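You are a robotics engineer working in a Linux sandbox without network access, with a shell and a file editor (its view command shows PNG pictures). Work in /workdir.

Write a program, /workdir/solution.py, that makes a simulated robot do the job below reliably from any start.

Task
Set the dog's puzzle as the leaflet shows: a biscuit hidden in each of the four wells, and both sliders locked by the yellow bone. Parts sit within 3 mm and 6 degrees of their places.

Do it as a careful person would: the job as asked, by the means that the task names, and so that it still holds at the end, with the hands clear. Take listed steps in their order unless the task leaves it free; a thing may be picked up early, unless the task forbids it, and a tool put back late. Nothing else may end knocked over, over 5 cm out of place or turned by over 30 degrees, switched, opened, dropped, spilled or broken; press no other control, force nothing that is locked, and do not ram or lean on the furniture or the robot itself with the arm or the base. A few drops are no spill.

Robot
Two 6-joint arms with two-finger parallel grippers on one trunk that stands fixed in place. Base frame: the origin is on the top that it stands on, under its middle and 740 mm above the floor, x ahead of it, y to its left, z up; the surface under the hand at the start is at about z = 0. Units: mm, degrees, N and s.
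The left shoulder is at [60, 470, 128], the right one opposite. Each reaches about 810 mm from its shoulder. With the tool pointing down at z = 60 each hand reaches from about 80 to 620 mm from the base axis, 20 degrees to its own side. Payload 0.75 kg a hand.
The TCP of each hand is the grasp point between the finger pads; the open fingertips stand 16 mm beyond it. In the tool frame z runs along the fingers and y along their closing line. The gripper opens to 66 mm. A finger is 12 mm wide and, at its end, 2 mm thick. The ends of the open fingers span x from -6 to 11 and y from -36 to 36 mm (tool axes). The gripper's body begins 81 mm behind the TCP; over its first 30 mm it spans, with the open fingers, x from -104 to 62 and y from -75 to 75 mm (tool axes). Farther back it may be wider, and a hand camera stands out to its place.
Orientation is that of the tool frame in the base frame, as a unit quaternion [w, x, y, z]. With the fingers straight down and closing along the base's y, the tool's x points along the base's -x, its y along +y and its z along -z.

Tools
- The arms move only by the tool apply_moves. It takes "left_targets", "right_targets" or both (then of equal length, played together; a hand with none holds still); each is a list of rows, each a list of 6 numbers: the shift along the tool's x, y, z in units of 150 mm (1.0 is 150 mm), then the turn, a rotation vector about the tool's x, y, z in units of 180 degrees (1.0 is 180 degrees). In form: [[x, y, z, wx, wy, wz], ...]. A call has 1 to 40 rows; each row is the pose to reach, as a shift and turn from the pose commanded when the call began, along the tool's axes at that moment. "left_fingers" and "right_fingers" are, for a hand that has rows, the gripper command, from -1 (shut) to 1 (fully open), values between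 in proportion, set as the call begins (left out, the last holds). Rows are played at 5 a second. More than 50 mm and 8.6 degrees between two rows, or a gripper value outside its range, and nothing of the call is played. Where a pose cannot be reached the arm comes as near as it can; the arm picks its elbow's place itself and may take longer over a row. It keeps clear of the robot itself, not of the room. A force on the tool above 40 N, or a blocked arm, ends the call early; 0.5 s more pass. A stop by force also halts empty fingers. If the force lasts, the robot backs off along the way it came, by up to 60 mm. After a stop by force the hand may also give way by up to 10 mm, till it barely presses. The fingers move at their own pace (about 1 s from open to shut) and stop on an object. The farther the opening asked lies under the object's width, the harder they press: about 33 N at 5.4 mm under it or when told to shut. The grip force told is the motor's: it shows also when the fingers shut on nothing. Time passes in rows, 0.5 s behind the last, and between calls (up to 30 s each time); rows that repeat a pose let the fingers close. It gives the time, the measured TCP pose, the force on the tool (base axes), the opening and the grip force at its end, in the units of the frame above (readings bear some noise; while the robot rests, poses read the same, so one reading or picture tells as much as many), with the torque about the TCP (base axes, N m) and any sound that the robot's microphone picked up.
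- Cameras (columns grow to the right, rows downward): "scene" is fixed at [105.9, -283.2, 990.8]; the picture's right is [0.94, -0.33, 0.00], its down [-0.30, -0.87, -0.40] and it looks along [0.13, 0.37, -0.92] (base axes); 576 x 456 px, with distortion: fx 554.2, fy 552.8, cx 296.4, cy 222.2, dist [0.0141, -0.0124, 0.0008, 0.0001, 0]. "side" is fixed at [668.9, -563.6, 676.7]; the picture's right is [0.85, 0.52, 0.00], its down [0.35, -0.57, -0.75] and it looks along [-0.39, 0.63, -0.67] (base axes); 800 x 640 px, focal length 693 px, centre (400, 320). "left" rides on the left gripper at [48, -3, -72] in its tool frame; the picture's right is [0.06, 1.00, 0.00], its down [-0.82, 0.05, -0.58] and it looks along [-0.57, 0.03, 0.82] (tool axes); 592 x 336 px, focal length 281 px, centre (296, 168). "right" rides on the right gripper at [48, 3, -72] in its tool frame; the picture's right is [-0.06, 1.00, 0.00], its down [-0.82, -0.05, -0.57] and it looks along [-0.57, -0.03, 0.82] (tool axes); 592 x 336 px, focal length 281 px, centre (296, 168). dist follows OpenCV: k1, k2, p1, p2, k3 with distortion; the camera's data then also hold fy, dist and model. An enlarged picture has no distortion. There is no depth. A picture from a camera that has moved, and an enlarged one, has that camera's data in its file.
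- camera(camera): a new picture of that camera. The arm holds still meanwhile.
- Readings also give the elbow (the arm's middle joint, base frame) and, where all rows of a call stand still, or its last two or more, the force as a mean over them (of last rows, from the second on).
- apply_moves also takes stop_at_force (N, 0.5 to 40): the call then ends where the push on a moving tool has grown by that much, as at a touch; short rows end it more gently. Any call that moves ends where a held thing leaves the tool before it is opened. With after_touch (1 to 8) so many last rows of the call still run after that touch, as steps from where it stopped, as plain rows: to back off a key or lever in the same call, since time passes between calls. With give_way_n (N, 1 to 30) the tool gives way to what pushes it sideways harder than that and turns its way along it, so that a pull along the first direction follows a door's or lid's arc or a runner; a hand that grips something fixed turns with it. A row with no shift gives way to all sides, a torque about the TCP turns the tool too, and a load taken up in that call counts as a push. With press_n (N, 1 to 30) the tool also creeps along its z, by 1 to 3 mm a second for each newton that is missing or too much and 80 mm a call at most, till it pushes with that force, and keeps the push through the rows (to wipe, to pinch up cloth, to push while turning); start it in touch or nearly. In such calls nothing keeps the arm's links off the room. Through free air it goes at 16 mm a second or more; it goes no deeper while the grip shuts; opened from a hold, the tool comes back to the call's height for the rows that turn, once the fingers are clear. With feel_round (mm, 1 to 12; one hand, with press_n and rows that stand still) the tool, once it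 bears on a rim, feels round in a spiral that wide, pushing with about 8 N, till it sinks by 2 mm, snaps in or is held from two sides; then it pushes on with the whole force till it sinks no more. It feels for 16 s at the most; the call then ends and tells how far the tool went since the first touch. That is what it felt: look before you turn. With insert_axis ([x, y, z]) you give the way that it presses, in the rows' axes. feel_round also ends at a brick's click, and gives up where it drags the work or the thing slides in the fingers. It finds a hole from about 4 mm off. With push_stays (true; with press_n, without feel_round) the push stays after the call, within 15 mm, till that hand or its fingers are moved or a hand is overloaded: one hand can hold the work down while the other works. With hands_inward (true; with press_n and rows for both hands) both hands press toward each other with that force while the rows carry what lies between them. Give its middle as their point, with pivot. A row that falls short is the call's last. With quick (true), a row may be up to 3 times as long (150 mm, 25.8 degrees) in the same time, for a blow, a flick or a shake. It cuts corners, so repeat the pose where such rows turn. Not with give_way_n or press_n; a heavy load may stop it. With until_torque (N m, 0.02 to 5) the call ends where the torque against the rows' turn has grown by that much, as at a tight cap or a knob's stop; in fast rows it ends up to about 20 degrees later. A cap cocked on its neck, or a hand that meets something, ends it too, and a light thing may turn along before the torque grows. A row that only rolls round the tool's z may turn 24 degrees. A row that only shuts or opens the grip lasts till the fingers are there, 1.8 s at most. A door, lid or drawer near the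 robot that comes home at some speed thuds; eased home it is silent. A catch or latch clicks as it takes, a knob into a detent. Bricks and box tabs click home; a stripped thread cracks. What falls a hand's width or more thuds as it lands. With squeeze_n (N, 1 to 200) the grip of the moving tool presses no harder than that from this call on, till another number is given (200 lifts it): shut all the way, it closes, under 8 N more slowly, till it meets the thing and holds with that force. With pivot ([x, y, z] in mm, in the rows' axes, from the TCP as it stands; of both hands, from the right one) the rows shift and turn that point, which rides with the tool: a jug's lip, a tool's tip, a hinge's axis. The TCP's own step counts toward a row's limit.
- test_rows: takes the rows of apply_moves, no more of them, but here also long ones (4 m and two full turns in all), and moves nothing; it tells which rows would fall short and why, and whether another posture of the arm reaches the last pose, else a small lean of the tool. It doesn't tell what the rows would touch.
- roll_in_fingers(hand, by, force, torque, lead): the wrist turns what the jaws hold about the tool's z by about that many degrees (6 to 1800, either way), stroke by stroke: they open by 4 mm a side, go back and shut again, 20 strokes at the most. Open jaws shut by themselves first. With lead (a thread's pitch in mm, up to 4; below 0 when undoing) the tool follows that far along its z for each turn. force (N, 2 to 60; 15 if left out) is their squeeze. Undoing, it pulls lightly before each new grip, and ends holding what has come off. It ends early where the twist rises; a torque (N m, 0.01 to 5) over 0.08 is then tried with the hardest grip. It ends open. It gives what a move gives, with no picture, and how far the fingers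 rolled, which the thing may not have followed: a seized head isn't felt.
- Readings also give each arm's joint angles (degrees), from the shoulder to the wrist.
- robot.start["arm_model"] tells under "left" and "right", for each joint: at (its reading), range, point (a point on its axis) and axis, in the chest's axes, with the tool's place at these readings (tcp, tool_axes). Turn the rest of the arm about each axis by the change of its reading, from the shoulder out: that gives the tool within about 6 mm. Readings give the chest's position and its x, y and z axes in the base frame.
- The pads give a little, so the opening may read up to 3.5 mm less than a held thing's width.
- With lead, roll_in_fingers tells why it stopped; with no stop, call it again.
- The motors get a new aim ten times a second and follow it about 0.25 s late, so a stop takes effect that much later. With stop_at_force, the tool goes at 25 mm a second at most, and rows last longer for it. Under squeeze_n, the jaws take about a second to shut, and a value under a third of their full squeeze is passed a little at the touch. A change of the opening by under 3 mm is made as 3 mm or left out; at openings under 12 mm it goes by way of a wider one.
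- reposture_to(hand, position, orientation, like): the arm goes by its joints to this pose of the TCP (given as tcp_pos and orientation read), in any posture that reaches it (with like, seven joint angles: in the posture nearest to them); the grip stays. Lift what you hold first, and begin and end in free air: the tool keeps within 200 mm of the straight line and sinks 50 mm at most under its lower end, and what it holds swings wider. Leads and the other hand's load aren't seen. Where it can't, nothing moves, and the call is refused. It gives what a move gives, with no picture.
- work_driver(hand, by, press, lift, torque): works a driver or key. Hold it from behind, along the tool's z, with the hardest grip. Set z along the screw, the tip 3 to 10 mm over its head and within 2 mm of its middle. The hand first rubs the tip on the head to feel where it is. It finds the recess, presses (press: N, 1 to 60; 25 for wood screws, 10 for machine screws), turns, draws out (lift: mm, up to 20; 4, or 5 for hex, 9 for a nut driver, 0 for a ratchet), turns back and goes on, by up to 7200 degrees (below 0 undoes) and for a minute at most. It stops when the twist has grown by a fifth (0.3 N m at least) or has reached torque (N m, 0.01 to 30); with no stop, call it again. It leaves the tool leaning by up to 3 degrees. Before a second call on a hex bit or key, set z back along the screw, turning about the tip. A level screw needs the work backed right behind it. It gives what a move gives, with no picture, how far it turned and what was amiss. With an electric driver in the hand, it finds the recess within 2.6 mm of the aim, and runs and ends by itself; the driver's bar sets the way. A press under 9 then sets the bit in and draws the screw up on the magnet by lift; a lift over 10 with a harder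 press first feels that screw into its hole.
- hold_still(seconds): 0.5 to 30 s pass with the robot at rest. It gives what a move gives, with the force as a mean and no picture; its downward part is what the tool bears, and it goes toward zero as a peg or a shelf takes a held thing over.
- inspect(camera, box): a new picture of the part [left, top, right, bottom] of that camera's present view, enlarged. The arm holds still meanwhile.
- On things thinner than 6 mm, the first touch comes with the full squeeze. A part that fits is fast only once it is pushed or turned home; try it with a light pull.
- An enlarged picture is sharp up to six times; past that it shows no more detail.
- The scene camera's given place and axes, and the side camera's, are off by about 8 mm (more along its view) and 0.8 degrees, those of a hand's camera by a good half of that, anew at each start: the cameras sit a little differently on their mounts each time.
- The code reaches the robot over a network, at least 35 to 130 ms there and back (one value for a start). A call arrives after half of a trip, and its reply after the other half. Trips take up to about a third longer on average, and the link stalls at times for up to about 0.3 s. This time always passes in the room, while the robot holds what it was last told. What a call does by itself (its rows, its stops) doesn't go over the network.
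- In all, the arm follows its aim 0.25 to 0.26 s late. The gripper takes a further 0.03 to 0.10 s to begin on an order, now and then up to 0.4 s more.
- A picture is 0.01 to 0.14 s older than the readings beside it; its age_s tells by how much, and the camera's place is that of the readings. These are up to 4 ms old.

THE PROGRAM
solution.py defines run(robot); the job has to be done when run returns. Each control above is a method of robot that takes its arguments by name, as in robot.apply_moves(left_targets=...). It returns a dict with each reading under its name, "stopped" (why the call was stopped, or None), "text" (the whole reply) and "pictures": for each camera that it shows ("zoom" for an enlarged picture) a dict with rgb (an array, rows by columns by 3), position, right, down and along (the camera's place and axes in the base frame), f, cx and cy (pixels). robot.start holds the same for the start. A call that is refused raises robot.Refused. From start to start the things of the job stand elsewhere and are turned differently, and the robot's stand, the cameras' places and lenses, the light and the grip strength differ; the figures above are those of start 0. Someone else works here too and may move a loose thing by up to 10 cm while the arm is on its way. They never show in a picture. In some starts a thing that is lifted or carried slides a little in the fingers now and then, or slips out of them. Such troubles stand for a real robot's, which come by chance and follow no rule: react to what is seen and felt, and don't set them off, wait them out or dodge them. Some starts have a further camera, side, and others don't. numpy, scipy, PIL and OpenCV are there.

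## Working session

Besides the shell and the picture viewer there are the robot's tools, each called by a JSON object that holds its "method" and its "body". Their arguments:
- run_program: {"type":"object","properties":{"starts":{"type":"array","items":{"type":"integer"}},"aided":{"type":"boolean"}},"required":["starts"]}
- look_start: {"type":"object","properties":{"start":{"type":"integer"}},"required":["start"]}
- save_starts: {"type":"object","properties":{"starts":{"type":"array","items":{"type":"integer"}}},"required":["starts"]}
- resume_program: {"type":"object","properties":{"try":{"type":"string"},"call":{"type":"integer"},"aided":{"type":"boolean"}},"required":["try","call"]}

Start 0 reads:
t: 0.0
left_tcp_pos: [323.0, 146.8, 276.9]
left_orientation: [-0.004, 0.0, 1.0, 0.004]
left_ft_force: [-0.9, -0.4, 0.4]
left_moment: [-0.02, -0.02, 0.0]
left_width: 66.1
left_gripper_force: 0.1
left_joint angles: [50.8, 13.4, 0.0, 63.1, 0.1, 104.3, 50.8]
left_elbow: [140.0, 371.1, 406.1]
right_tcp_pos: [324.3, -142.5, 253.9]
right_orientation: [-0.004, 0.0, 1.0, -0.004]
right_ft_force: [-0.5, 0.4, -0.7]
right_moment: [0.0, 0.03, 0.02]
right_width: 66.1
right_gripper_force: 0.1
right_joint angles: [51.1, 13.4, 0.0, 67.5, 0.1, 99.9, 51.0]
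right_elbow: [139.9, -371.1, 405.9]
chest position: [-0.1, -0.0, 128.1]
chest axes: [[1.0, -0.0002, 0.0], [0.0002, 1.0, 0.0], [0.0, 0.0, 1.0]]
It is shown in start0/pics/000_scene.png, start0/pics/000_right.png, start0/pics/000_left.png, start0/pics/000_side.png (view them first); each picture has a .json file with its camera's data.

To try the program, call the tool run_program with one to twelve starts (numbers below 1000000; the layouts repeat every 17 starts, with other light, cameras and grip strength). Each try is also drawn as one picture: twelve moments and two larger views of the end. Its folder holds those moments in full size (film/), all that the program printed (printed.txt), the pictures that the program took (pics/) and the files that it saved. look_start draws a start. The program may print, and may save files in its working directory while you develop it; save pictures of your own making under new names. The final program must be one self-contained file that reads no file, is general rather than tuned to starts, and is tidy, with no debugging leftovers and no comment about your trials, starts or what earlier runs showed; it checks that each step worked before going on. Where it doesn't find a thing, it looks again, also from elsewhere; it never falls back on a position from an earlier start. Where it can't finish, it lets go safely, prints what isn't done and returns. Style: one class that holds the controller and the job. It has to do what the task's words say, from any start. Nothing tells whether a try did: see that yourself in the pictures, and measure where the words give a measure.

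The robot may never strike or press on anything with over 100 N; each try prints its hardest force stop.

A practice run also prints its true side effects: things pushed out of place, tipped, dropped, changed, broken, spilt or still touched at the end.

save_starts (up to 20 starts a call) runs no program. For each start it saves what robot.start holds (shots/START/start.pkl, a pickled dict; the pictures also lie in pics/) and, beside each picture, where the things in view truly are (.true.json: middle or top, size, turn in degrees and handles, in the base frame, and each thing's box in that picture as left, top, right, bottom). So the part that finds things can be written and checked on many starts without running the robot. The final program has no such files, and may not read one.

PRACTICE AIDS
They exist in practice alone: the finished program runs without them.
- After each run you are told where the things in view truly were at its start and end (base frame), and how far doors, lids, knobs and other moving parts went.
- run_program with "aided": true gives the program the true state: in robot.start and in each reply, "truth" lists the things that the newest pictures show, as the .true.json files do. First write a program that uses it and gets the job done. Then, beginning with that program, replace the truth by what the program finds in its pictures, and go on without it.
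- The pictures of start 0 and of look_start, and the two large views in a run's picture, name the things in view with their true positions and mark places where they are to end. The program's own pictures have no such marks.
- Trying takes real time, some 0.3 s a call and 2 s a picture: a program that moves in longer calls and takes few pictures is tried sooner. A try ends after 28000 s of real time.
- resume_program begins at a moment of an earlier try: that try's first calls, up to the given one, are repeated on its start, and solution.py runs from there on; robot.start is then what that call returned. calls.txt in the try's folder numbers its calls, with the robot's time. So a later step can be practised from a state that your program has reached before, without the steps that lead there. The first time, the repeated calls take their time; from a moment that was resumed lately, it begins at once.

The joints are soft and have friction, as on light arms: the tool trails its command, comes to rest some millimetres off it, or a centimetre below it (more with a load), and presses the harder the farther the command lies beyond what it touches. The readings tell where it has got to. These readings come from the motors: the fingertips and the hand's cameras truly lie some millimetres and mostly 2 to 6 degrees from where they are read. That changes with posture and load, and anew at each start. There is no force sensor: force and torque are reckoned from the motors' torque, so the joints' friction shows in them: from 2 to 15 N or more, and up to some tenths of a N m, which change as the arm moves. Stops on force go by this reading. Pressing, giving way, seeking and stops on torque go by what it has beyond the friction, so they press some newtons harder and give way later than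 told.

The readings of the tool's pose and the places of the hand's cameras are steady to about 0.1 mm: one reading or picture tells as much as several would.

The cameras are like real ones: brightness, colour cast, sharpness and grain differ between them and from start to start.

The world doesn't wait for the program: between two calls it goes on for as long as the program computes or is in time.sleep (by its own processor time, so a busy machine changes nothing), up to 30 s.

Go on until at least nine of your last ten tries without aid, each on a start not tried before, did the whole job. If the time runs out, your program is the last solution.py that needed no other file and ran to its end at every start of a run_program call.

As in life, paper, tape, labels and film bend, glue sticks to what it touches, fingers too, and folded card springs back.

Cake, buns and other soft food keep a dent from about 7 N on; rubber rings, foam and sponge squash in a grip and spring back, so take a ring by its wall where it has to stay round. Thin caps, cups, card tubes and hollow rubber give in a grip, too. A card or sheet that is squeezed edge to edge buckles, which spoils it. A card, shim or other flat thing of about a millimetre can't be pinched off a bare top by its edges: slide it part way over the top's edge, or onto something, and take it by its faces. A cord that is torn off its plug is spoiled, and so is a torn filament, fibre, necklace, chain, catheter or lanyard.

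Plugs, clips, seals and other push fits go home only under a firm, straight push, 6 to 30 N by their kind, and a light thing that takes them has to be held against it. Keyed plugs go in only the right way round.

```bash
cd /workdir; ls -laR . | head -60; cat start0/pics/*.json; nproc; free -g; python3 -c "import numpy, scipy, cv2, PIL; print(numpy.__version__, scipy.__version__, cv2.__version__, PIL.__version__)"; python3 --version
```

```text
.:
total 16
drwxr-xr-x  4 agent agent 4096 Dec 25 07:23 .
drwxr-xr-x 22 root  root  4096 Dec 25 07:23 ..
drwxr-xr-x  2 agent agent 4096 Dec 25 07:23 pics
drwxr-xr-x  3 agent agent 4096 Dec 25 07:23 start0

./pics:
total 8
drwxr-xr-x 2 agent agent 4096 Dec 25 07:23 .
drwxr-xr-x 4 agent agent 4096 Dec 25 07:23 ..

./start0:
total 12
drwxr-xr-x 3 agent agent 4096 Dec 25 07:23 .
drwxr-xr-x 4 agent agent 4096 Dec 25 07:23 ..
drwxr-xr-x 2 agent agent 4096 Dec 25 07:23 pics

./start0/pics:
total 1632
drwxr-xr-x 2 agent agent   4096 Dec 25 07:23 .
drwxr-xr-x 3 agent agent   4096 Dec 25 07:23 ..
-rw-r--r-- 1 agent agent    191 Jan  1  1970 000_left.json
-rw-r--r-- 1 agent agent 244877 Jan  1  1970 000_left.png
-rw-r--r-- 1 agent agent    195 Jan  1  1970 000_right.json
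-rw-r--r-- 1 agent agent 294351 Jan  1  1970 000_right.png
-rw-r--r-- 1 agent agent    273 Jan  1  1970 000_scene.json
-rw-r--r-- 1 agent agent 387727 Jan  1  1970 000_scene.png
-rw-r--r-- 1 agent agent    195 Jan  1  1970 000_side.json
-rw-r--r-- 1 agent agent 713749 Jan  1  1970 000_side.png
{"position": [275.9, 143.1, 348.9], "right": [-0.0592, 0.9982, 0.0076], "down": [0.8219, 0.0445, 0.568], "along": [0.5667, 0.04, -0.823], "f": 281.2, "cx": 296.0, "cy": 168.0, "age_s": 0.035}{"position": [278.2, -138.2, 326.1], "right": [0.06, 0.9982, -0.0108], "down": [0.8222, -0.0433, 0.5675], "along": [0.566, -0.0429, -0.8233], "f": 281.2, "cx": 296.0, "cy": 168.0, "age_s": 0.025}{"position": [105.9, -283.2, 990.8], "right": [0.9443, -0.3292, 0.0], "down": [-0.3021, -0.8667, -0.397], "along": [0.1307, 0.3749, -0.9178], "f": 554.2, "cx": 296.4, "cy": 222.2, "fy": 552.8, "dist": [0.0141, -0.0124, 0.0008, 0.0001, 0], "model": "radial", "age_s": 0.021}{"position": [668.9, -563.6, 676.7], "right": [0.8512, 0.5249, 0.0], "down": [0.3499, -0.5674, -0.7454], "along": [-0.3912, 0.6344, -0.6667], "f": 692.6, "cx": 400.0, "cy": 320.0, "age_s": 0.015}2
               total        used        free      shared  buff/cache   available
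Mem:               3           0           3           0           0           3
Swap:              0           0           0
2.3.5 1.16.1 4.12.0 12.3.0
Python 3.13.15
```

View /workdir/start0/pics/000_scene.png

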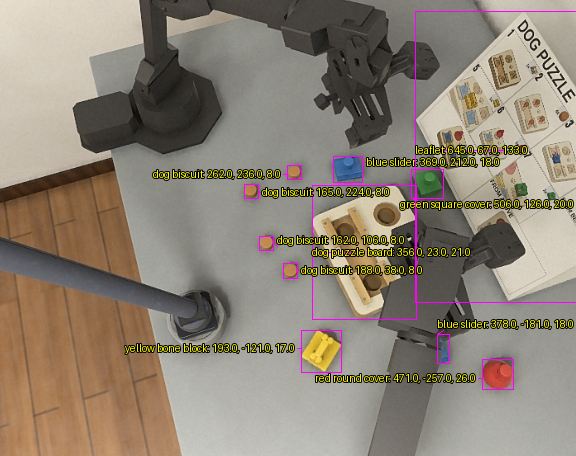

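View /workdir/start0/pics/000_side.png

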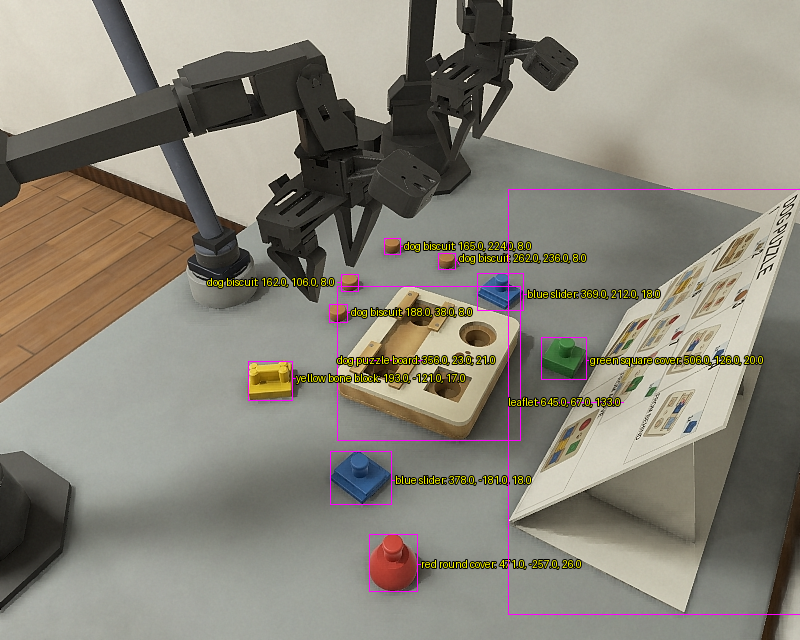

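View /workdir/start0/pics/000_left.png

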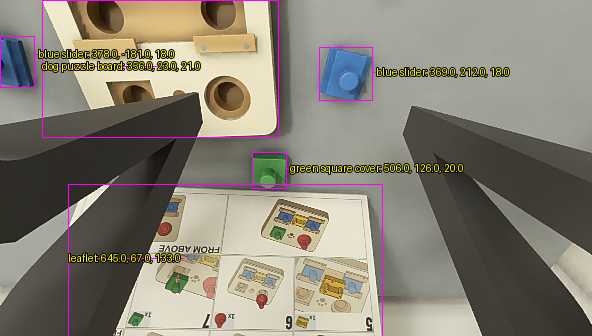

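View /workdir/start0/pics/000_right.png

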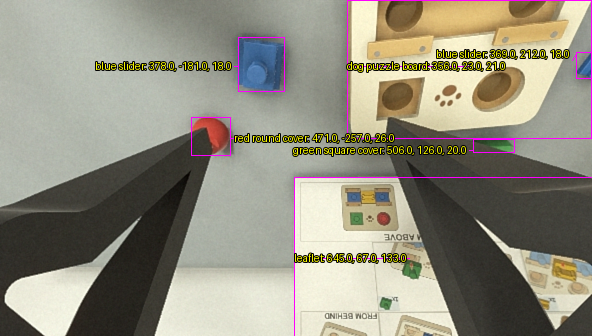

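{"method": "save_starts", "body": {"starts": [0,1,2,3,4,5,6,7,8,9,10,11,12,13,14,15,16]}}

```text
shots/0: start.pkl, pics/000_scene.true.json, pics/000_right.true.json, pics/000_left.true.json, pics/000_side.true.json
shots/1: start.pkl, pics/000_scene.true.json, pics/000_right.true.json, pics/000_left.true.json, pics/000_side.true.json
shots/2: start.pkl, pics/000_scene.true.json, pics/000_right.true.json, pics/000_left.true.json, pics/000_side.true.json
shots/3: start.pkl, pics/000_scene.true.json, pics/000_right.true.json, pics/000_left.true.json, pics/000_side.true.json
shots/4: start.pkl, pics/000_scene.true.json, pics/000_right.true.json, pics/000_left.true.json, pics/000_side.true.json
shots/5: start.pkl, pics/000_scene.true.json, pics/000_right.true.json, pics/000_left.true.json, pics/000_side.true.json
shots/6: start.pkl, pics/000_scene.true.json, pics/000_right.true.json, pics/000_left.true.json, pics/000_side.true.json
shots/7: start.pkl, pics/000_scene.true.json, pics/000_right.true.json, pics/000_left.true.json, pics/000_side.true.json
shots/8: start.pkl, pics/000_scene.true.json, pics/000_right.true.json, pics/000_left.true.json, pics/000_side.true.json
shots/9: start.pkl, pics/000_scene.true.json, pics/000_right.true.json, pics/000_left.true.json, pics/000_side.true.json
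shots/10: start.pkl, pics/000_scene.true.json, pics/000_right.true.json, pics/000_left.true.json, pics/000_side.true.json
shots/11: start.pkl, pics/000_scene.true.json, pics/000_right.true.json, pics/000_left.true.json, pics/000_side.true.json
shots/12: start.pkl, pics/000_scene.true.json, pics/000_right.true.json, pics/000_left.true.json, pics/000_side.true.json
shots/13: start.pkl, pics/000_scene.true.json, pics/000_right.true.json, pics/000_left.true.json, pics/000_side.true.json
shots/14: start.pkl, pics/000_scene.true.json, pics/000_right.true.json, pics/000_left.true.json, pics/000_side.true.json
shots/15: start.pkl, pics/000_scene.true.json, pics/000_right.true.json, pics/000_left.true.json, pics/000_side.true.json
shots/16: start.pkl, pics/000_scene.true.json, pics/000_right.true.json, pics/000_left.true.json, pics/000_side.true.json
```

```bash
cd /workdir; ls -la shots/0 shots/0/pics; cat shots/0/pics/000_side.true.json; echo; python3 -c "
import pickle
s=pickle.load(open('shots/0/start.pkl','rb'))
for k,v in s.items():
    if k=='pictures':
        for c,p in v.items(): print(c,{kk:(vv if kk!='rgb' else vv.shape) for kk,vv in p.items()})
    else: print(k, ':', v)
"
```

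```text
shots/0:
total 3456
drwxr-xr-x  3 agent agent    4096 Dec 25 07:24 .
drwxr-xr-x 19 agent agent    4096 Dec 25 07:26 ..
drwxr-xr-x  2 agent agent    4096 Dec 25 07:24 pics
-rw-r--r--  1 agent agent 3522563 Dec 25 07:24 start.pkl

shots/0/pics:
total 1672
drwxr-xr-x 2 agent agent   4096 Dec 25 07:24 .
drwxr-xr-x 3 agent agent   4096 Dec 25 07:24 ..
-rw-r--r-- 1 agent agent    191 Jan  1  1970 000_left.json
-rw-r--r-- 1 agent agent 247981 Jan  1  1970 000_left.png
-rw-r--r-- 1 agent agent   1687 Jan  1  1970 000_left.true.json
-rw-r--r-- 1 agent agent    195 Jan  1  1970 000_right.json
-rw-r--r-- 1 agent agent 302286 Jan  1  1970 000_right.png
-rw-r--r-- 1 agent agent   1720 Jan  1  1970 000_right.true.json
-rw-r--r-- 1 agent agent    273 Jan  1  1970 000_scene.json
-rw-r--r-- 1 agent agent 387685 Jan  1  1970 000_scene.png
-rw-r--r-- 1 agent agent   1870 Jan  1  1970 000_scene.true.json
-rw-r--r-- 1 agent agent    195 Jan  1  1970 000_side.json
-rw-r--r-- 1 agent agent 725565 Jan  1  1970 000_side.png
-rw-r--r-- 1 agent agent   1871 Jan  1  1970 000_side.true.json
{"time_s": 0.0, "things": [{"name": "dog puzzle board", "centre": [356.0, 23.0, 21.0], "size": [210.0, 184.0, 42.0], "yaw": -84.0, "tilt": 0, "foot_top_z": [0.0, 42.0], "box": [337, 286, 520, 440]}, {"name": "dog biscuit", "centre": [188.0, 38.0, 8.0], "size": [26.0, 26.0, 16.0], "yaw": -76.0, "tilt": 0, "foot_top_z": [0.0, 16.0], "box": [329, 304, 347, 322]}, {"name": "dog biscuit", "centre": [165.0, 224.0, 8.0], "size": [26.0, 26.0, 16.0], "yaw": 82.0, "tilt": 0, "foot_top_z": [0.0, 16.0], "box": [384, 238, 400, 254]}, {"name": "dog biscuit", "centre": [162.0, 106.0, 8.0], "size": [26.0, 26.0, 16.0], "yaw": 42.0, "tilt": 0, "foot_top_z": [0.0, 16.0], "box": [341, 274, 358, 291]}, {"name": "dog biscuit",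 "centre": [262.0, 236.0, 8.0], "size": [26.0, 26.0, 16.0], "yaw": 154.0, "tilt": 0, "foot_top_z": [0.0, 16.0], "box": [438, 253, 455, 269]}, {"name": "blue slider", "centre": [369.0, 212.0, 18.0], "size": [52.0, 50.0, 35.0], "yaw": 172.0, "tilt": 0, "foot_top_z": [0.0, 35.0], "box": [477, 273, 523, 310]}, {"name": "blue slider", "centre": [378.0, -181.0, 18.0], "size": [52.0, 50.0, 35.0], "yaw": -9.0, "tilt": 0, "foot_top_z": [0.0, 35.0], "box": [330, 451, 391, 504]}, {"name": "yellow bone block", "centre": [193.0, -121.0, 17.0], "size": [56.0, 50.0, 34.0], "yaw": 39.0, "tilt": 0, "foot_top_z": [0.0, 34.0], "box": [248, 361, 292, 400]}, {"name": "red round cover", "centre": [471.0, -257.0, 26.0], "size": [50.0, 50.0, 52.0], "yaw": 173.0, "tilt": 0, "foot_top_z": [0.0, 52.0], "box": [369, 534, 417, 591]}, {"name": "green square cover", "centre": [506.0, 126.0, 20.0], "size": [46.0, 46.0, 40.0], "yaw": -180.0, "tilt": 0, "foot_top_z": [0.0, 40.0], "box": [541, 337, 586, 379]}, {"name": "leaflet", "centre": [645.0, 67.0, 133.0], "size": [420.0, 193.0, 265.0], "yaw": -90.0, "tilt": 0, "foot_top_z": [0.0, 265.0], "box": [508, 189, 800, 614]}]}
stopped : None
text : t: 0.0
left_tcp_pos: [323.0, 146.8, 276.9]
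left_orientation: [-0.004, 0.0, 1.0, 0.004]
left_ft_force: [-0.9, -0.4, 0.4]
left_moment: [-0.02, -0.02, 0.0]
left_width: 66.1
left_gripper_force: 0.1
left_joint angles: [50.8, 13.4, 0.0, 63.1, 0.1, 104.3, 50.8]
left_elbow: [140.0, 371.1, 406.1]
right_tcp_pos: [324.3, -142.5, 253.9]
right_orientation: [-0.004, 0.0, 1.0, -0.004]
right_ft_force: [-0.5, 0.4, -0.7]
right_moment: [0.0, 0.03, 0.02]
right_width: 66.1
right_gripper_force: 0.1
right_joint angles: [51.1, 13.4, 0.0, 67.5, 0.1, 99.9, 51.0]
right_elbow: [139.9, -371.1, 405.9]
chest position: [-0.1, -0.0, 128.1]
chest axes: [[1.0, -0.0002, 0.0], [0.0002, 1.0, 0.0], [0.0, 0.0, 1.0]]
t : 0.0
left_tcp_pos : [323.0, 146.8, 276.9]
left_orientation : [-0.004, 0.0, 1.0, 0.004]
left_ft_force : [-0.9, -0.4, 0.4]
left_moment : [-0.02, -0.02, 0.0]
left_width : 66.1
left_gripper_force : 0.1
left_joint angles : [50.8, 13.4, 0.0, 63.1, 0.1, 104.3, 50.8]
left_elbow : [140.0, 371.1, 406.1]
right_tcp_pos : [324.3, -142.5, 253.9]
right_orientation : [-0.004, 0.0, 1.0, -0.004]
right_ft_force : [-0.5, 0.4, -0.7]
right_moment : [0.0, 0.03, 0.02]
right_width : 66.1
right_gripper_force : 0.1
right_joint angles : [51.1, 13.4, 0.0, 67.5, 0.1, 99.9, 51.0]
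right_elbow : [139.9, -371.1, 405.9]
chest position : [-0.1, -0.0, 128.1]
chest axes : [[1.0, -0.0002, 0.0], [0.0002, 1.0, 0.0], [0.0, 0.0, 1.0]]
scene {'position': array([ 105.9, -283.2,  990.8]), 'right': array([ 0.9443, -0.3292,  0.    ]), 'down': array([-0.3021, -0.8667, -0.397 ]), 'along': array([ 0.1307,  0.3749, -0.9178]), 'f': 554.2, 'cx': 296.4, 'cy': 222.2, 'fy': 552.8, 'dist': array([ 0.0141, -0.0124,  0.0008,  0.0001,  0.    ]), 'model': 'radial', 'age_s': 0.021, 'rgb': (456, 576, 3)}
right {'position': array([ 278.2, -138.2,  326.1]), 'right': array([ 0.06  ,  0.9982, -0.0108]), 'down': array([ 0.8222, -0.0433,  0.5675]), 'along': array([ 0.566 , -0.0429, -0.8233]), 'f': 281.2, 'cx': 296.0, 'cy': 168.0, 'age_s': 0.025, 'rgb': (336, 592, 3)}
left {'position': array([275.9, 143.1, 348.9]), 'right': array([-0.0592,  0.9982,  0.0076]), 'down': array([0.8219, 0.0445, 0.568 ]), 'along': array([ 0.5667,  0.04  , -0.823 ]), 'f': 281.2, 'cx': 296.0, 'cy': 168.0, 'age_s': 0.035, 'rgb': (336, 592, 3)}
side {'position': array([ 668.9, -563.6,  676.7]), 'right': array([0.8512, 0.5249, 0.    ]), 'down': array([ 0.3499, -0.5674, -0.7454]), 'along': array([-0.3912,  0.6344, -0.6667]), 'f': 692.6, 'cx': 400.0, 'cy': 320.0, 'age_s': 0.015, 'rgb': (640, 800, 3)}
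arm_model : {'left': {'at': [50.84, 13.36, 0.0, 63.08, 0.1, 104.29, 50.83], 'range': [[-175.0, 175.0], [-104.0, 70.0], [0.0, 0.0], [2.0, 178.0], [-175.0, 175.0], [-105.0, 126.0], [-175.0, 175.0]], 'point': [[60.0, 470.0, -48.0], [60.0, 470.0, 0.0], [60.0, 470.0, 0.0], [140.4, 371.3, 278.2], [263.1, 220.6, 325.1], [324.5, 145.2, 348.5], [323.5, 146.1, 243.8]], 'axis': [[0.0, 0.0, -1.0], [0.7754, 0.6314, 0.0], [0.0, 0.0, 0.0], [0.7754, 0.6314, 0.0], [-0.6138, 0.7538, -0.2345], [0.7757, 0.6311, -0.0017], [0.0093, -0.0088, 0.9999]], 'slides': [False, False, False, False, False, False, False], 'tcp': [322.7, 146.9, 148.8], 'tool_axes': [[-1.0, -0.0001, 0.0085], [0.0, 1.0, 0.0088], [-0.0085, 0.0088, -0.9999]]}, 'right': {'at': [51.05, 13.37, 0.0, 67.52, 0.15, 99.85, 51.0], 'range': [[-175.0, 175.0], [-104.0, 70.0], [0.0, 0.0], [2.0, 178.0], [-175.0, 175.0], [-105.0, 126.0], [-175.0, 175.0]], 'point': [[60.0, -470.0, -48.0], [60.0, -470.0, 0.0], [60.0, -470.0, 0.0], [140.0, -371.0, 278.1], [264.2, -217.4, 309.8], [326.2, -140.6, 325.6], [325.2, -141.5, 220.9]], 'axis': [[0.0, 0.0, 1.0], [-0.7777, 0.6286, 0.0], [0.0, 0.0, 0.0], [-0.7777, 0.6286, 0.0], [0.6207, 0.7679, 0.1584], [-0.778, 0.6283, 0.0025], [-0.0101, -0.0085, -0.9999]], 'slides': [False, False, False, False, False, False, False], 'tcp': [324.3, -142.3, 125.9], 'tool_axes': [[-1.0, -0.0005, 0.0093], [-0.0005, 1.0, -0.0085], [-0.0093, -0.0085, -0.9999]]}}
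```

```bash
cd /workdir; cat > show_starts.py <<'E'
import pickle, json, glob, numpy as np
from PIL import Image, ImageDraw
for i in range(17):
    s=pickle.load(open(f'shots/{i}/start.pkl','rb'))
    things={}
    for f in sorted(glob.glob(f'shots/{i}/pics/*.true.json')):
        for t in json.load(open(f))['things']:
            things[(t['name'],tuple(t['centre']))]=t
    print('---',i, list(s['pictures']), 'L',s['left_tcp_pos'],'R',s['right_tcp_pos'],'chest',s['chest position'], s['pictures']['scene']['position'], s['pictures']['scene']['rgb'].shape, s['pictures']['scene']['f'], s['pictures']['left']['rgb'].shape, s['pictures']['left']['f'],s['arm_model']['left']['point'][0])
    for k,t in sorted(things.items()):
        print('   ',t['name'],t['centre'],t['size'],t['yaw'],t['foot_top_z'])
E
python3 show_starts.py
python3 - <<'E'
import pickle, numpy as np
from PIL import Image
ims=[Image.fromarray(pickle.load(open(f'/workdir/shots/{i}/start.pkl','rb'))['pictures']['scene']['rgb']) for i in range(17)]
for k in range(2):
    W=Image.new('RGB',(640*3,480*3))
    for j,im in enumerate(ims[k*9:k*9+9]):
        W.paste(im,((j%3)*640,(j//3)*480))
    W.save(f'/workdir/pics/scenes{k}.png')
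E
```

```text
--- 0 ['scene', 'right', 'left', 'side'] L [323.0, 146.8, 276.9] R [324.3, -142.5, 253.9] chest [-0.1, -0.0, 128.1] [ 105.9 -283.2  990.8] (456, 576, 3) 554.2 (336, 592, 3) 281.2 [60.0, 470.0, -48.0]
    blue slider [369.0, 212.0, 18.0] [52.0, 50.0, 35.0] 172.0 [0.0, 35.0]
    blue slider [378.0, -181.0, 18.0] [52.0, 50.0, 35.0] -9.0 [0.0, 35.0]
    dog biscuit [162.0, 106.0, 8.0] [26.0, 26.0, 16.0] 42.0 [0.0, 16.0]
    dog biscuit [165.0, 224.0, 8.0] [26.0, 26.0, 16.0] 82.0 [0.0, 16.0]
    dog biscuit [188.0, 38.0, 8.0] [26.0, 26.0, 16.0] -76.0 [0.0, 16.0]
    dog biscuit [262.0, 236.0, 8.0] [26.0, 26.0, 16.0] 154.0 [0.0, 16.0]
    dog puzzle board [356.0, 23.0, 21.0] [210.0, 184.0, 42.0] -84.0 [0.0, 42.0]
    green square cover [506.0, 126.0, 20.0] [46.0, 46.0, 40.0] -180.0 [0.0, 40.0]
    leaflet [645.0, 67.0, 133.0] [420.0, 193.0, 265.0] -90.0 [0.0, 265.0]
    red round cover [471.0, -257.0, 26.0] [50.0, 50.0, 52.0] 173.0 [0.0, 52.0]
    yellow bone block [193.0, -121.0, 17.0] [56.0, 50.0, 34.0] 39.0 [0.0, 34.0]
--- 1 ['scene', 'right', 'left', 'side'] L [367.3, 200.7, 225.1] R [321.3, -148.0, 225.2] chest [-0.1, 0.1, 127.8] [ 522.7 -347.1 1292.7] (456, 576, 3) 595.3 (336, 592, 3) 281.2 [60.0, 470.0, -48.0]
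    blue slider [82.0, 304.0, 18.0] [52.0, 50.0, 35.0] 2.0 [0.0, 35.0]
    blue slider [108.0, -156.0, 18.0] [52.0, 50.0, 35.0] 151.0 [0.0, 35.0]
    dog biscuit [-2.0, -146.0, 8.0] [26.0, 26.0, 16.0] 12.0 [0.0, 16.0]
    dog biscuit [4.0, -205.0, 8.0] [26.0, 26.0, 16.0] 139.0 [0.0, 16.0]
    dog biscuit [252.0, -252.0, 8.0] [26.0, 26.0, 16.0] -2.0 [0.0, 16.0]
    dog biscuit [307.0, -190.0, 8.0] [26.0, 26.0, 16.0] 6.0 [0.0, 16.0]
    dog puzzle board [352.0, 49.0, 21.0] [210.0, 184.0, 42.0] 12.0 [0.0, 42.0]
    green square cover [378.0, -196.0, 20.0] [46.0, 46.0, 40.0] -8.0 [0.0, 40.0]
    red round cover [151.0, 90.0, 26.0] [50.0, 50.0, 52.0] 155.0 [0.0, 52.0]
    yellow bone block [198.0, 274.0, 17.0] [56.0, 50.0, 34.0] 86.0 [0.0, 34.0]
--- 2 ['scene', 'right', 'left', 'side'] L [352.0, 41.7, 223.3] R [314.8, -275.8, 322.6] chest [0.0, 0.0, 127.9] [ 535.9   30.6 1027.5] (456, 576, 3) 452.8 (336, 592, 3) 281.2 [60.0, 470.0, -48.0]
    blue slider [-5.0, 225.0, 18.0] [52.0, 50.0, 35.0] -141.0 [0.0, 35.0]
    blue slider [47.0, -135.0, 18.0] [52.0, 50.0, 35.0] -99.0 [0.0, 35.0]
    dog biscuit [4.0, -251.0, 8.0] [26.0, 26.0, 16.0] 93.0 [0.0, 16.0]
    dog biscuit [157.0, -223.0, 8.0] [26.0, 26.0, 16.0] 46.0 [0.0, 16.0]
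    dog biscuit [214.0, -271.0, 8.0] [26.0, 26.0, 16.0] 128.0 [0.0, 16.0]
    dog biscuit [374.0, -197.0, 8.0] [26.0, 26.0, 16.0] -108.0 [0.0, 16.0]
    dog puzzle board [350.0, 9.0, 21.0] [210.0, 184.0, 42.0] 170.0 [0.0, 42.0]
    green square cover [219.0, -164.0, 20.0] [46.0, 46.0, 40.0] 78.0 [0.0, 40.0]
    red round cover [135.0, -29.0, 26.0] [50.0, 50.0, 52.0] 115.0 [0.0, 52.0]
    yellow bone block [352.0, 239.0, 17.0] [56.0, 50.0, 34.0] -126.0 [0.0, 34.0]
--- 3 ['scene', 'right', 'left', 'side'] L [319.5, 152.7, 225.1] R [337.0, -109.1, 248.2] chest [-0.2, 0.2, 128.1] [-2.7210e+02  6.0000e-01  1.3287e+03] (456, 576, 3) 619.4 (336, 592, 3) 281.2 [60.0, 470.0, -48.0]
    blue slider [251.0, -254.0, 18.0] [52.0, 50.0, 35.0] -129.0 [0.0, 35.0]
    blue slider [306.0, 243.0, 18.0] [52.0, 50.0, 35.0] 1.0 [0.0, 35.0]
    dog biscuit [121.0, 205.0, 8.0] [26.0, 26.0, 16.0] 95.0 [0.0, 16.0]
    dog biscuit [125.0, 264.0, 8.0] [26.0, 26.0, 16.0] -52.0 [0.0, 16.0]
    dog biscuit [208.0, 302.0, 8.0] [26.0, 26.0, 16.0] 133.0 [0.0, 16.0]
    dog biscuit [229.0, 206.0, 8.0] [26.0, 26.0, 16.0] 66.0 [0.0, 16.0]
    dog puzzle board [193.0, 9.0, 21.0] [210.0, 184.0, 42.0] 164.0 [0.0, 42.0]
    green square cover [347.0, 386.0, 20.0] [46.0, 46.0, 40.0] 133.0 [0.0, 40.0]
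    leaflet [563.0, 181.0, 133.0] [420.0, 193.0, 265.0] -71.0 [0.0, 265.0]
    red round cover [405.0, -160.0, 26.0] [50.0, 50.0, 52.0] 14.0 [0.0, 52.0]
    yellow bone block [284.0, -352.0, 17.0] [56.0, 50.0, 34.0] 164.0 [0.0, 34.0]
--- 4 ['scene', 'right', 'left', 'side'] L [284.5, 58.9, 266.1] R [279.3, -217.1, 318.9] chest [0.0, 0.0, 127.8] [ 480.5  127.8 1343.8] (456, 576, 3) 619.4 (336, 592, 3) 281.2 [60.0, 470.0, -48.0]
    blue slider [340.0, -245.0, 18.0] [52.0, 50.0, 35.0] 166.0 [0.0, 35.0]
    blue slider [463.0, 124.0, 18.0] [52.0, 50.0, 35.0] -3.0 [0.0, 35.0]
    dog biscuit [285.0, 185.0, 8.0] [26.0, 26.0, 16.0] 50.0 [0.0, 16.0]
    dog biscuit [355.0, 61.0, 8.0] [26.0, 26.0, 16.0] 12.0 [0.0, 16.0]
    dog biscuit [388.0, 210.0, 8.0] [26.0, 26.0, 16.0] -165.0 [0.0, 16.0]
    dog biscuit [432.0, 24.0, 8.0] [26.0, 26.0, 16.0] -33.0 [0.0, 16.0]
    dog puzzle board [213.0, -97.0, 21.0] [210.0, 184.0, 42.0] -180.0 [0.0, 42.0]
    green square cover [316.0, 308.0, 20.0] [46.0, 46.0, 40.0] -15.0 [0.0, 40.0]
    leaflet [631.0, -97.0, 133.0] [420.0, 193.0, 265.0] -90.0 [0.0, 265.0]
    red round cover [242.0, -277.0, 26.0] [50.0, 50.0, 52.0] 33.0 [0.0, 52.0]
    yellow bone block [132.0, -323.0, 17.0] [56.0, 50.0, 34.0] -28.0 [0.0, 34.0]
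--- 5 ['scene', 'right', 'left', 'side'] L [330.4, 128.9, 225.5] R [331.8, -124.9, 224.8] chest [0.0, 0.0, 128.0] [ 327.5  383.2 1347.7] (456, 576, 3) 579.8 (336, 592, 3) 281.2 [60.0, 470.0, -48.0]
    blue slider [299.0, -316.0, 18.0] [52.0, 50.0, 35.0] 159.0 [0.0, 35.0]
    blue slider [477.0, 101.0, 18.0] [52.0, 50.0, 35.0] 114.0 [0.0, 35.0]
    dog biscuit [234.0, 221.0, 8.0] [26.0, 26.0, 16.0] -103.0 [0.0, 16.0]
    dog biscuit [253.0, 272.0, 8.0] [26.0, 26.0, 16.0] -14.0 [0.0, 16.0]
    dog biscuit [315.0, 250.0, 8.0] [26.0, 26.0, 16.0] -86.0 [0.0, 16.0]
    dog biscuit [373.0, 280.0, 8.0] [26.0, 26.0, 16.0] 67.0 [0.0, 16.0]
    dog puzzle board [245.0, 10.0, 21.0] [210.0, 184.0, 42.0] 137.0 [0.0, 42.0]
    green square cover [468.0, 314.0, 20.0] [46.0, 46.0, 40.0] -37.0 [0.0, 40.0]
    leaflet [662.0, 50.0, 133.0] [420.0, 193.0, 265.0] -82.0 [0.0, 265.0]
    red round cover [479.0, -200.0, 26.0] [50.0, 50.0, 52.0] 169.0 [0.0, 52.0]
    yellow bone block [198.0, -230.0, 17.0] [56.0, 50.0, 34.0] 177.0 [0.0, 34.0]
--- 6 ['scene', 'right', 'left', 'side'] L [347.8, 71.2, 247.3] R [305.5, -180.2, 297.1] chest [-0.0, 0.0, 128.1] [ 421.2  -75.4 1446. ] (456, 576, 3) 610.2 (336, 592, 3) 281.2 [60.0, 470.0, -48.0]
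    blue slider [304.0, -372.0, 18.0] [52.0, 50.0, 35.0] 136.0 [0.0, 35.0]
    blue slider [438.0, 224.0, 18.0] [52.0, 50.0, 35.0] 110.0 [0.0, 35.0]
    dog biscuit [148.0, 283.0, 8.0] [26.0, 26.0, 16.0] -57.0 [0.0, 16.0]
    dog biscuit [186.0, 129.0, 8.0] [26.0, 26.0, 16.0] -64.0 [0.0, 16.0]
    dog biscuit [291.0, 309.0, 8.0] [26.0, 26.0, 16.0] 67.0 [0.0, 16.0]
    dog biscuit [322.0, 209.0, 8.0] [26.0, 26.0, 16.0] 60.0 [0.0, 16.0]
    dog puzzle board [235.0, -42.0, 21.0] [210.0, 184.0, 42.0] 28.0 [0.0, 42.0]
    green square cover [359.0, 300.0, 20.0] [46.0, 46.0, 40.0] -30.0 [0.0, 40.0]
    leaflet [640.0, 60.0, 133.0] [420.0, 193.0, 265.0] -96.0 [0.0, 265.0]
    red round cover [210.0, -317.0, 26.0] [50.0, 50.0, 52.0] -109.0 [0.0, 52.0]
    yellow bone block [493.0, -245.0, 17.0] [56.0, 50.0, 34.0] 25.0 [0.0, 34.0]
--- 7 ['scene', 'right', 'left', 'side'] L [347.9, 69.7, 248.9] R [338.3, -247.0, 226.9] chest [-0.2, 0.0, 127.9] [-1.055e+02 -6.000e-01  9.549e+02] (456, 576, 3) 551.1 (336, 592, 3) 281.2 [60.0, 470.0, -48.0]
    blue slider [283.0, -294.0, 18.0] [52.0, 50.0, 35.0] -17.0 [0.0, 35.0]
    blue slider [418.0, 126.0, 18.0] [52.0, 50.0, 35.0] -173.0 [0.0, 35.0]
    dog biscuit [198.0, 251.0, 8.0] [26.0, 26.0, 16.0] 165.0 [0.0, 16.0]
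    dog biscuit [206.0, 140.0, 8.0] [26.0, 26.0, 16.0] 158.0 [0.0, 16.0]
    dog biscuit [258.0, 166.0, 8.0] [26.0, 26.0, 16.0] -132.0 [0.0, 16.0]
    dog biscuit [265.0, 106.0, 8.0] [26.0, 26.0, 16.0] -91.0 [0.0, 16.0]
    dog puzzle board [308.0, -64.0, 21.0] [210.0, 184.0, 42.0] -180.0 [0.0, 42.0]
    green square cover [304.0, 319.0, 20.0] [46.0, 46.0, 40.0] 172.0 [0.0, 40.0]
    leaflet [586.0, -112.0, 133.0] [420.0, 193.0, 265.0] -97.0 [0.0, 265.0]
    red round cover [380.0, -206.0, 26.0] [50.0, 50.0, 52.0] 110.0 [0.0, 52.0]
    yellow bone block [160.0, -241.0, 17.0] [56.0, 50.0, 34.0] 74.0 [0.0, 34.0]
--- 8 ['scene', 'right', 'left', 'side'] L [322.1, 147.0, 225.7] R [338.3, -104.8, 224.3] chest [0.0, 0.0, 127.9] [   5.8 -105.1 1052.3] (456, 576, 3) 444.9 (336, 592, 3) 281.2 [60.0, 470.0, -48.0]
    blue slider [325.0, -422.0, 18.0] [52.0, 50.0, 35.0] -52.0 [0.0, 35.0]
    blue slider [462.0, 129.0, 18.0] [52.0, 50.0, 35.0] -60.0 [0.0, 35.0]
    dog biscuit [234.0, 201.0, 8.0] [26.0, 26.0, 16.0] 77.0 [0.0, 16.0]
    dog biscuit [251.0, 265.0, 8.0] [26.0, 26.0, 16.0] -53.0 [0.0, 16.0]
    dog biscuit [325.0, 179.0, 8.0] [26.0, 26.0, 16.0] 2.0 [0.0, 16.0]
    dog biscuit [332.0, 294.0, 8.0] [26.0, 26.0, 16.0] 102.0 [0.0, 16.0]
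    dog puzzle board [219.0, 12.0, 21.0] [210.0, 184.0, 42.0] -11.0 [0.0, 42.0]
    green square cover [494.0, 214.0, 20.0] [46.0, 46.0, 40.0] -106.0 [0.0, 40.0]
    leaflet [632.0, -152.0, 133.0] [420.0, 193.0, 265.0] -104.0 [0.0, 265.0]
    red round cover [209.0, -146.0, 26.0] [50.0, 50.0, 52.0] 95.0 [0.0, 52.0]
    yellow bone block [292.0, -294.0, 17.0] [56.0, 50.0, 34.0] 104.0 [0.0, 34.0]
--- 9 ['scene', 'right', 'left', 'side'] L [289.3, 16.7, 222.3] R [297.3, -193.1, 308.6] chest [-0.1, -0.2, 128.0] [ 271.1 -235.8 1082. ] (456, 576, 3) 478.6 (336, 592, 3) 281.2 [60.0, 470.0, -48.0]
    blue slider [347.0, -320.0, 18.0] [52.0, 50.0, 35.0] 90.0 [0.0, 35.0]
    blue slider [377.0, 89.0, 18.0] [52.0, 50.0, 35.0] 0.0 [0.0, 35.0]
    dog biscuit [175.0, -35.0, 8.0] [26.0, 26.0, 16.0] 164.0 [0.0, 16.0]
    dog biscuit [244.0, 60.0, 8.0] [26.0, 26.0, 16.0] 101.0 [0.0, 16.0]
    dog biscuit [336.0, 221.0, 8.0] [26.0, 26.0, 16.0] -55.0 [0.0, 16.0]
    dog biscuit [443.0, 80.0, 8.0] [26.0, 26.0, 16.0] -125.0 [0.0, 16.0]
    dog puzzle board [368.0, -108.0, 21.0] [210.0, 184.0, 42.0] -82.0 [0.0, 42.0]
    green square cover [357.0, 294.0, 20.0] [46.0, 46.0, 40.0] -133.0 [0.0, 40.0]
    leaflet [640.0, -10.0, 133.0] [420.0, 193.0, 265.0] -76.0 [0.0, 265.0]
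    red round cover [160.0, -248.0, 26.0] [50.0, 50.0, 52.0] -90.0 [0.0, 52.0]
    yellow bone block [458.0, -429.0, 17.0] [56.0, 50.0, 34.0] -22.0 [0.0, 34.0]
--- 10 ['scene', 'right', 'left', 'side'] L [333.6, 120.0, 223.3] R [323.3, -146.3, 246.4] chest [-0.0, 0.1, 127.9] [-103.4  -19.3 1042.6] (456, 576, 3) 555.7 (336, 592, 3) 281.2 [60.0, 470.0, -48.0]
    blue slider [108.0, -309.0, 18.0] [52.0, 50.0, 35.0] -42.0 [0.0, 35.0]
    blue slider [233.0, 134.0, 18.0] [52.0, 50.0, 35.0] 179.0 [0.0, 35.0]
    dog biscuit [-5.0, 223.0, 8.0] [26.0, 26.0, 16.0] 141.0 [0.0, 16.0]
    dog biscuit [72.0, 88.0, 8.0] [26.0, 26.0, 16.0] 164.0 [0.0, 16.0]
    dog biscuit [141.0, 304.0, 8.0] [26.0, 26.0, 16.0] 40.0 [0.0, 16.0]
    dog biscuit [234.0, 221.0, 8.0] [26.0, 26.0, 16.0] 138.0 [0.0, 16.0]
    dog puzzle board [217.0, -48.0, 21.0] [210.0, 184.0, 42.0] -92.0 [0.0, 42.0]
    green square cover [219.0, 340.0, 20.0] [46.0, 46.0, 40.0] 50.0 [0.0, 40.0]
    leaflet [511.0, -137.0, 133.0] [420.0, 193.0, 265.0] -86.0 [0.0, 265.0]
    red round cover [284.0, -230.0, 26.0] [50.0, 50.0, 52.0] 115.0 [0.0, 52.0]
    yellow bone block [16.0, -172.0, 17.0] [56.0, 50.0, 34.0] 152.0 [0.0, 34.0]
--- 11 ['scene', 'right', 'left', 'side'] L [356.1, 220.0, 225.6] R [342.2, -91.5, 224.0] chest [-0.0, 0.2, 128.1] [-190.4  -19.9 1410.6] (456, 576, 3) 619.4 (336, 592, 3) 281.2 [60.0, 470.0, -48.0]
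    blue slider [340.0, 221.0, 18.0] [52.0, 50.0, 35.0] -79.0 [0.0, 35.0]
    blue slider [387.0, -339.0, 18.0] [52.0, 50.0, 35.0] 51.0 [0.0, 35.0]
    dog biscuit [85.0, 170.0, 8.0] [26.0, 26.0, 16.0] 136.0 [0.0, 16.0]
    dog biscuit [116.0, 240.0, 8.0] [26.0, 26.0, 16.0] -156.0 [0.0, 16.0]
    dog biscuit [193.0, 369.0, 8.0] [26.0, 26.0, 16.0] -57.0 [0.0, 16.0]
    dog biscuit [194.0, 233.0, 8.0] [26.0, 26.0, 16.0] -75.0 [0.0, 16.0]
    dog puzzle board [285.0, 14.0, 21.0] [210.0, 184.0, 42.0] -120.0 [0.0, 42.0]
    green square cover [361.0, 305.0, 20.0] [46.0, 46.0, 40.0] 160.0 [0.0, 40.0]
    leaflet [562.0, 11.0, 133.0] [420.0, 193.0, 265.0] -87.0 [0.0, 265.0]
    red round cover [392.0, -176.0, 26.0] [50.0, 50.0, 52.0] 95.0 [0.0, 52.0]
    yellow bone block [253.0, -234.0, 17.0] [56.0, 50.0, 34.0] 140.0 [0.0, 34.0]
--- 12 ['scene', 'right', 'left', 'side'] L [357.8, 217.4, 225.0] R [330.2, -129.0, 250.4] chest [0.2, 0.2, 128.0] [  58.1   -6.6 1080.9] (456, 576, 3) 467.4 (336, 592, 3) 281.2 [60.0, 470.0, -48.0]
    blue slider [253.0, -388.0, 18.0] [52.0, 50.0, 35.0] -45.0 [0.0, 35.0]
    blue slider [505.0, 149.0, 18.0] [52.0, 50.0, 35.0] -60.0 [0.0, 35.0]
    dog biscuit [180.0, 155.0, 8.0] [26.0, 26.0, 16.0] -140.0 [0.0, 16.0]
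    dog biscuit [251.0, 205.0, 8.0] [26.0, 26.0, 16.0] -80.0 [0.0, 16.0]
    dog biscuit [254.0, 338.0, 8.0] [26.0, 26.0, 16.0] -41.0 [0.0, 16.0]
    dog biscuit [289.0, 280.0, 8.0] [26.0, 26.0, 16.0] 64.0 [0.0, 16.0]
    dog puzzle board [295.0, 9.0, 21.0] [210.0, 184.0, 42.0] -174.0 [0.0, 42.0]
    green square cover [416.0, 348.0, 20.0] [46.0, 46.0, 40.0] -142.0 [0.0, 40.0]
    leaflet [673.0, -35.0, 133.0] [420.0, 193.0, 265.0] -88.0 [0.0, 265.0]
    red round cover [485.0, -65.0, 26.0] [50.0, 50.0, 52.0] 178.0 [0.0, 52.0]
    yellow bone block [286.0, -164.0, 17.0] [56.0, 50.0, 34.0] 7.0 [0.0, 34.0]
--- 13 ['scene', 'right', 'left', 'side'] L [348.6, 64.0, 222.7] R [311.0, -280.4, 287.8] chest [-0.1, 0.1, 128.0] [ -16.5  -20.5 1040. ] (456, 576, 3) 475.2 (336, 592, 3) 281.2 [60.0, 470.0, -48.0]
    blue slider [367.0, -310.0, 18.0] [52.0, 50.0, 35.0] -156.0 [0.0, 35.0]
    blue slider [498.0, 14.0, 18.0] [52.0, 50.0, 35.0] 82.0 [0.0, 35.0]
    dog biscuit [144.0, 50.0, 8.0] [26.0, 26.0, 16.0] 153.0 [0.0, 16.0]
    dog biscuit [166.0, -25.0, 8.0] [26.0, 26.0, 16.0] 37.0 [0.0, 16.0]
    dog biscuit [212.0, 79.0, 8.0] [26.0, 26.0, 16.0] -113.0 [0.0, 16.0]
    dog biscuit [250.0, 286.0, 8.0] [26.0, 26.0, 16.0] -1.0 [0.0, 16.0]
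    dog puzzle board [331.0, -130.0, 21.0] [210.0, 184.0, 42.0] -94.0 [0.0, 42.0]
    green square cover [365.0, 98.0, 20.0] [46.0, 46.0, 40.0] 153.0 [0.0, 40.0]
    leaflet [658.0, -146.0, 133.0] [420.0, 193.0, 265.0] -88.0 [0.0, 265.0]
    red round cover [501.0, -265.0, 26.0] [50.0, 50.0, 52.0] -178.0 [0.0, 52.0]
    yellow bone block [250.0, -350.0, 17.0] [56.0, 50.0, 34.0] 14.0 [0.0, 34.0]
--- 14 ['scene', 'right', 'left', 'side'] L [335.6, 113.9, 224.5] R [304.9, -180.9, 287.8] chest [0.1, 0.1, 128.0] [ 569.6  317.  1314.3] (456, 576, 3) 619.4 (336, 592, 3) 281.2 [60.0, 470.0, -48.0]
    blue slider [16.0, -127.0, 18.0] [52.0, 50.0, 35.0] -115.0 [0.0, 35.0]
    blue slider [145.0, 278.0, 18.0] [52.0, 50.0, 35.0] 90.0 [0.0, 35.0]
    dog biscuit [181.0, -260.0, 8.0] [26.0, 26.0, 16.0] 92.0 [0.0, 16.0]
    dog biscuit [233.0, -246.0, 8.0] [26.0, 26.0, 16.0] -146.0 [0.0, 16.0]
    dog biscuit [299.0, -287.0, 8.0] [26.0, 26.0, 16.0] -135.0 [0.0, 16.0]
    dog biscuit [391.0, -233.0, 8.0] [26.0, 26.0, 16.0] 11.0 [0.0, 16.0]
    dog puzzle board [198.0, -43.0, 21.0] [210.0, 184.0, 42.0] -68.0 [0.0, 42.0]
    green square cover [111.0, -249.0, 20.0] [46.0, 46.0, 40.0] -113.0 [0.0, 40.0]
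    red round cover [21.0, 234.0, 26.0] [50.0, 50.0, 52.0] -73.0 [0.0, 52.0]
    yellow bone block [276.0, 218.0, 17.0] [56.0, 50.0, 34.0] 164.0 [0.0, 34.0]
--- 15 ['scene', 'right', 'left', 'side'] L [312.6, 167.4, 259.9] R [279.4, -77.3, 280.1] chest [-0.2, -0.0, 127.9] [-89.2  87.4 946.1] (456, 576, 3) 458.2 (336, 592, 3) 281.2 [60.0, 470.0, -48.0]
    blue slider [-30.0, -194.0, 18.0] [52.0, 50.0, 35.0] 163.0 [0.0, 35.0]
    blue slider [46.0, 226.0, 18.0] [52.0, 50.0, 35.0] 39.0 [0.0, 35.0]
    dog biscuit [58.0, -171.0, 8.0] [26.0, 26.0, 16.0] 90.0 [0.0, 16.0]
    dog biscuit [162.0, -281.0, 8.0] [26.0, 26.0, 16.0] 70.0 [0.0, 16.0]
    dog biscuit [191.0, -144.0, 8.0] [26.0, 26.0, 16.0] 51.0 [0.0, 16.0]
    dog biscuit [222.0, -210.0, 8.0] [26.0, 26.0, 16.0] -140.0 [0.0, 16.0]
    dog puzzle board [246.0, 54.0, 21.0] [210.0, 184.0, 42.0] -36.0 [0.0, 42.0]
    green square cover [358.0, -135.0, 20.0] [46.0, 46.0, 40.0] -100.0 [0.0, 40.0]
    red round cover [151.0, 267.0, 26.0] [50.0, 50.0, 52.0] 142.0 [0.0, 52.0]
    yellow bone block [261.0, 304.0, 17.0] [56.0, 50.0, 34.0] -119.0 [0.0, 34.0]
--- 16 ['scene', 'right', 'left', 'side'] L [434.7, 330.3, 225.5] R [289.8, -1.6, 223.3] chest [-0.0, -0.1, 127.9] [ 346.7   45.8 1068.4] (456, 576, 3) 387.5 (336, 592, 3) 281.2 [60.0, 470.0, -48.0]
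    blue slider [79.0, -105.0, 18.0] [52.0, 50.0, 35.0] -135.0 [0.0, 35.0]
    blue slider [128.0, 210.0, 18.0] [52.0, 50.0, 35.0] -107.0 [0.0, 35.0]
    dog biscuit [7.0, -116.0, 8.0] [26.0, 26.0, 16.0] 15.0 [0.0, 16.0]
    dog biscuit [165.0, -92.0, 8.0] [26.0, 26.0, 16.0] 159.0 [0.0, 16.0]
    dog biscuit [320.0, 28.0, 8.0] [26.0, 26.0, 16.0] 47.0 [0.0, 16.0]
    dog biscuit [383.0, -62.0, 8.0] [26.0, 26.0, 16.0] 52.0 [0.0, 16.0]
    dog puzzle board [388.0, 234.0, 21.0] [210.0, 184.0, 42.0] -40.0 [0.0, 42.0]
    green square cover [1.0, -221.0, 20.0] [46.0, 46.0, 40.0] 117.0 [0.0, 40.0]
    red round cover [232.0, 28.0, 26.0] [50.0, 50.0, 52.0] 85.0 [0.0, 52.0]
    yellow bone block [11.0, 284.0, 17.0] [56.0, 50.0, 34.0] 123.0 [0.0, 34.0]
```

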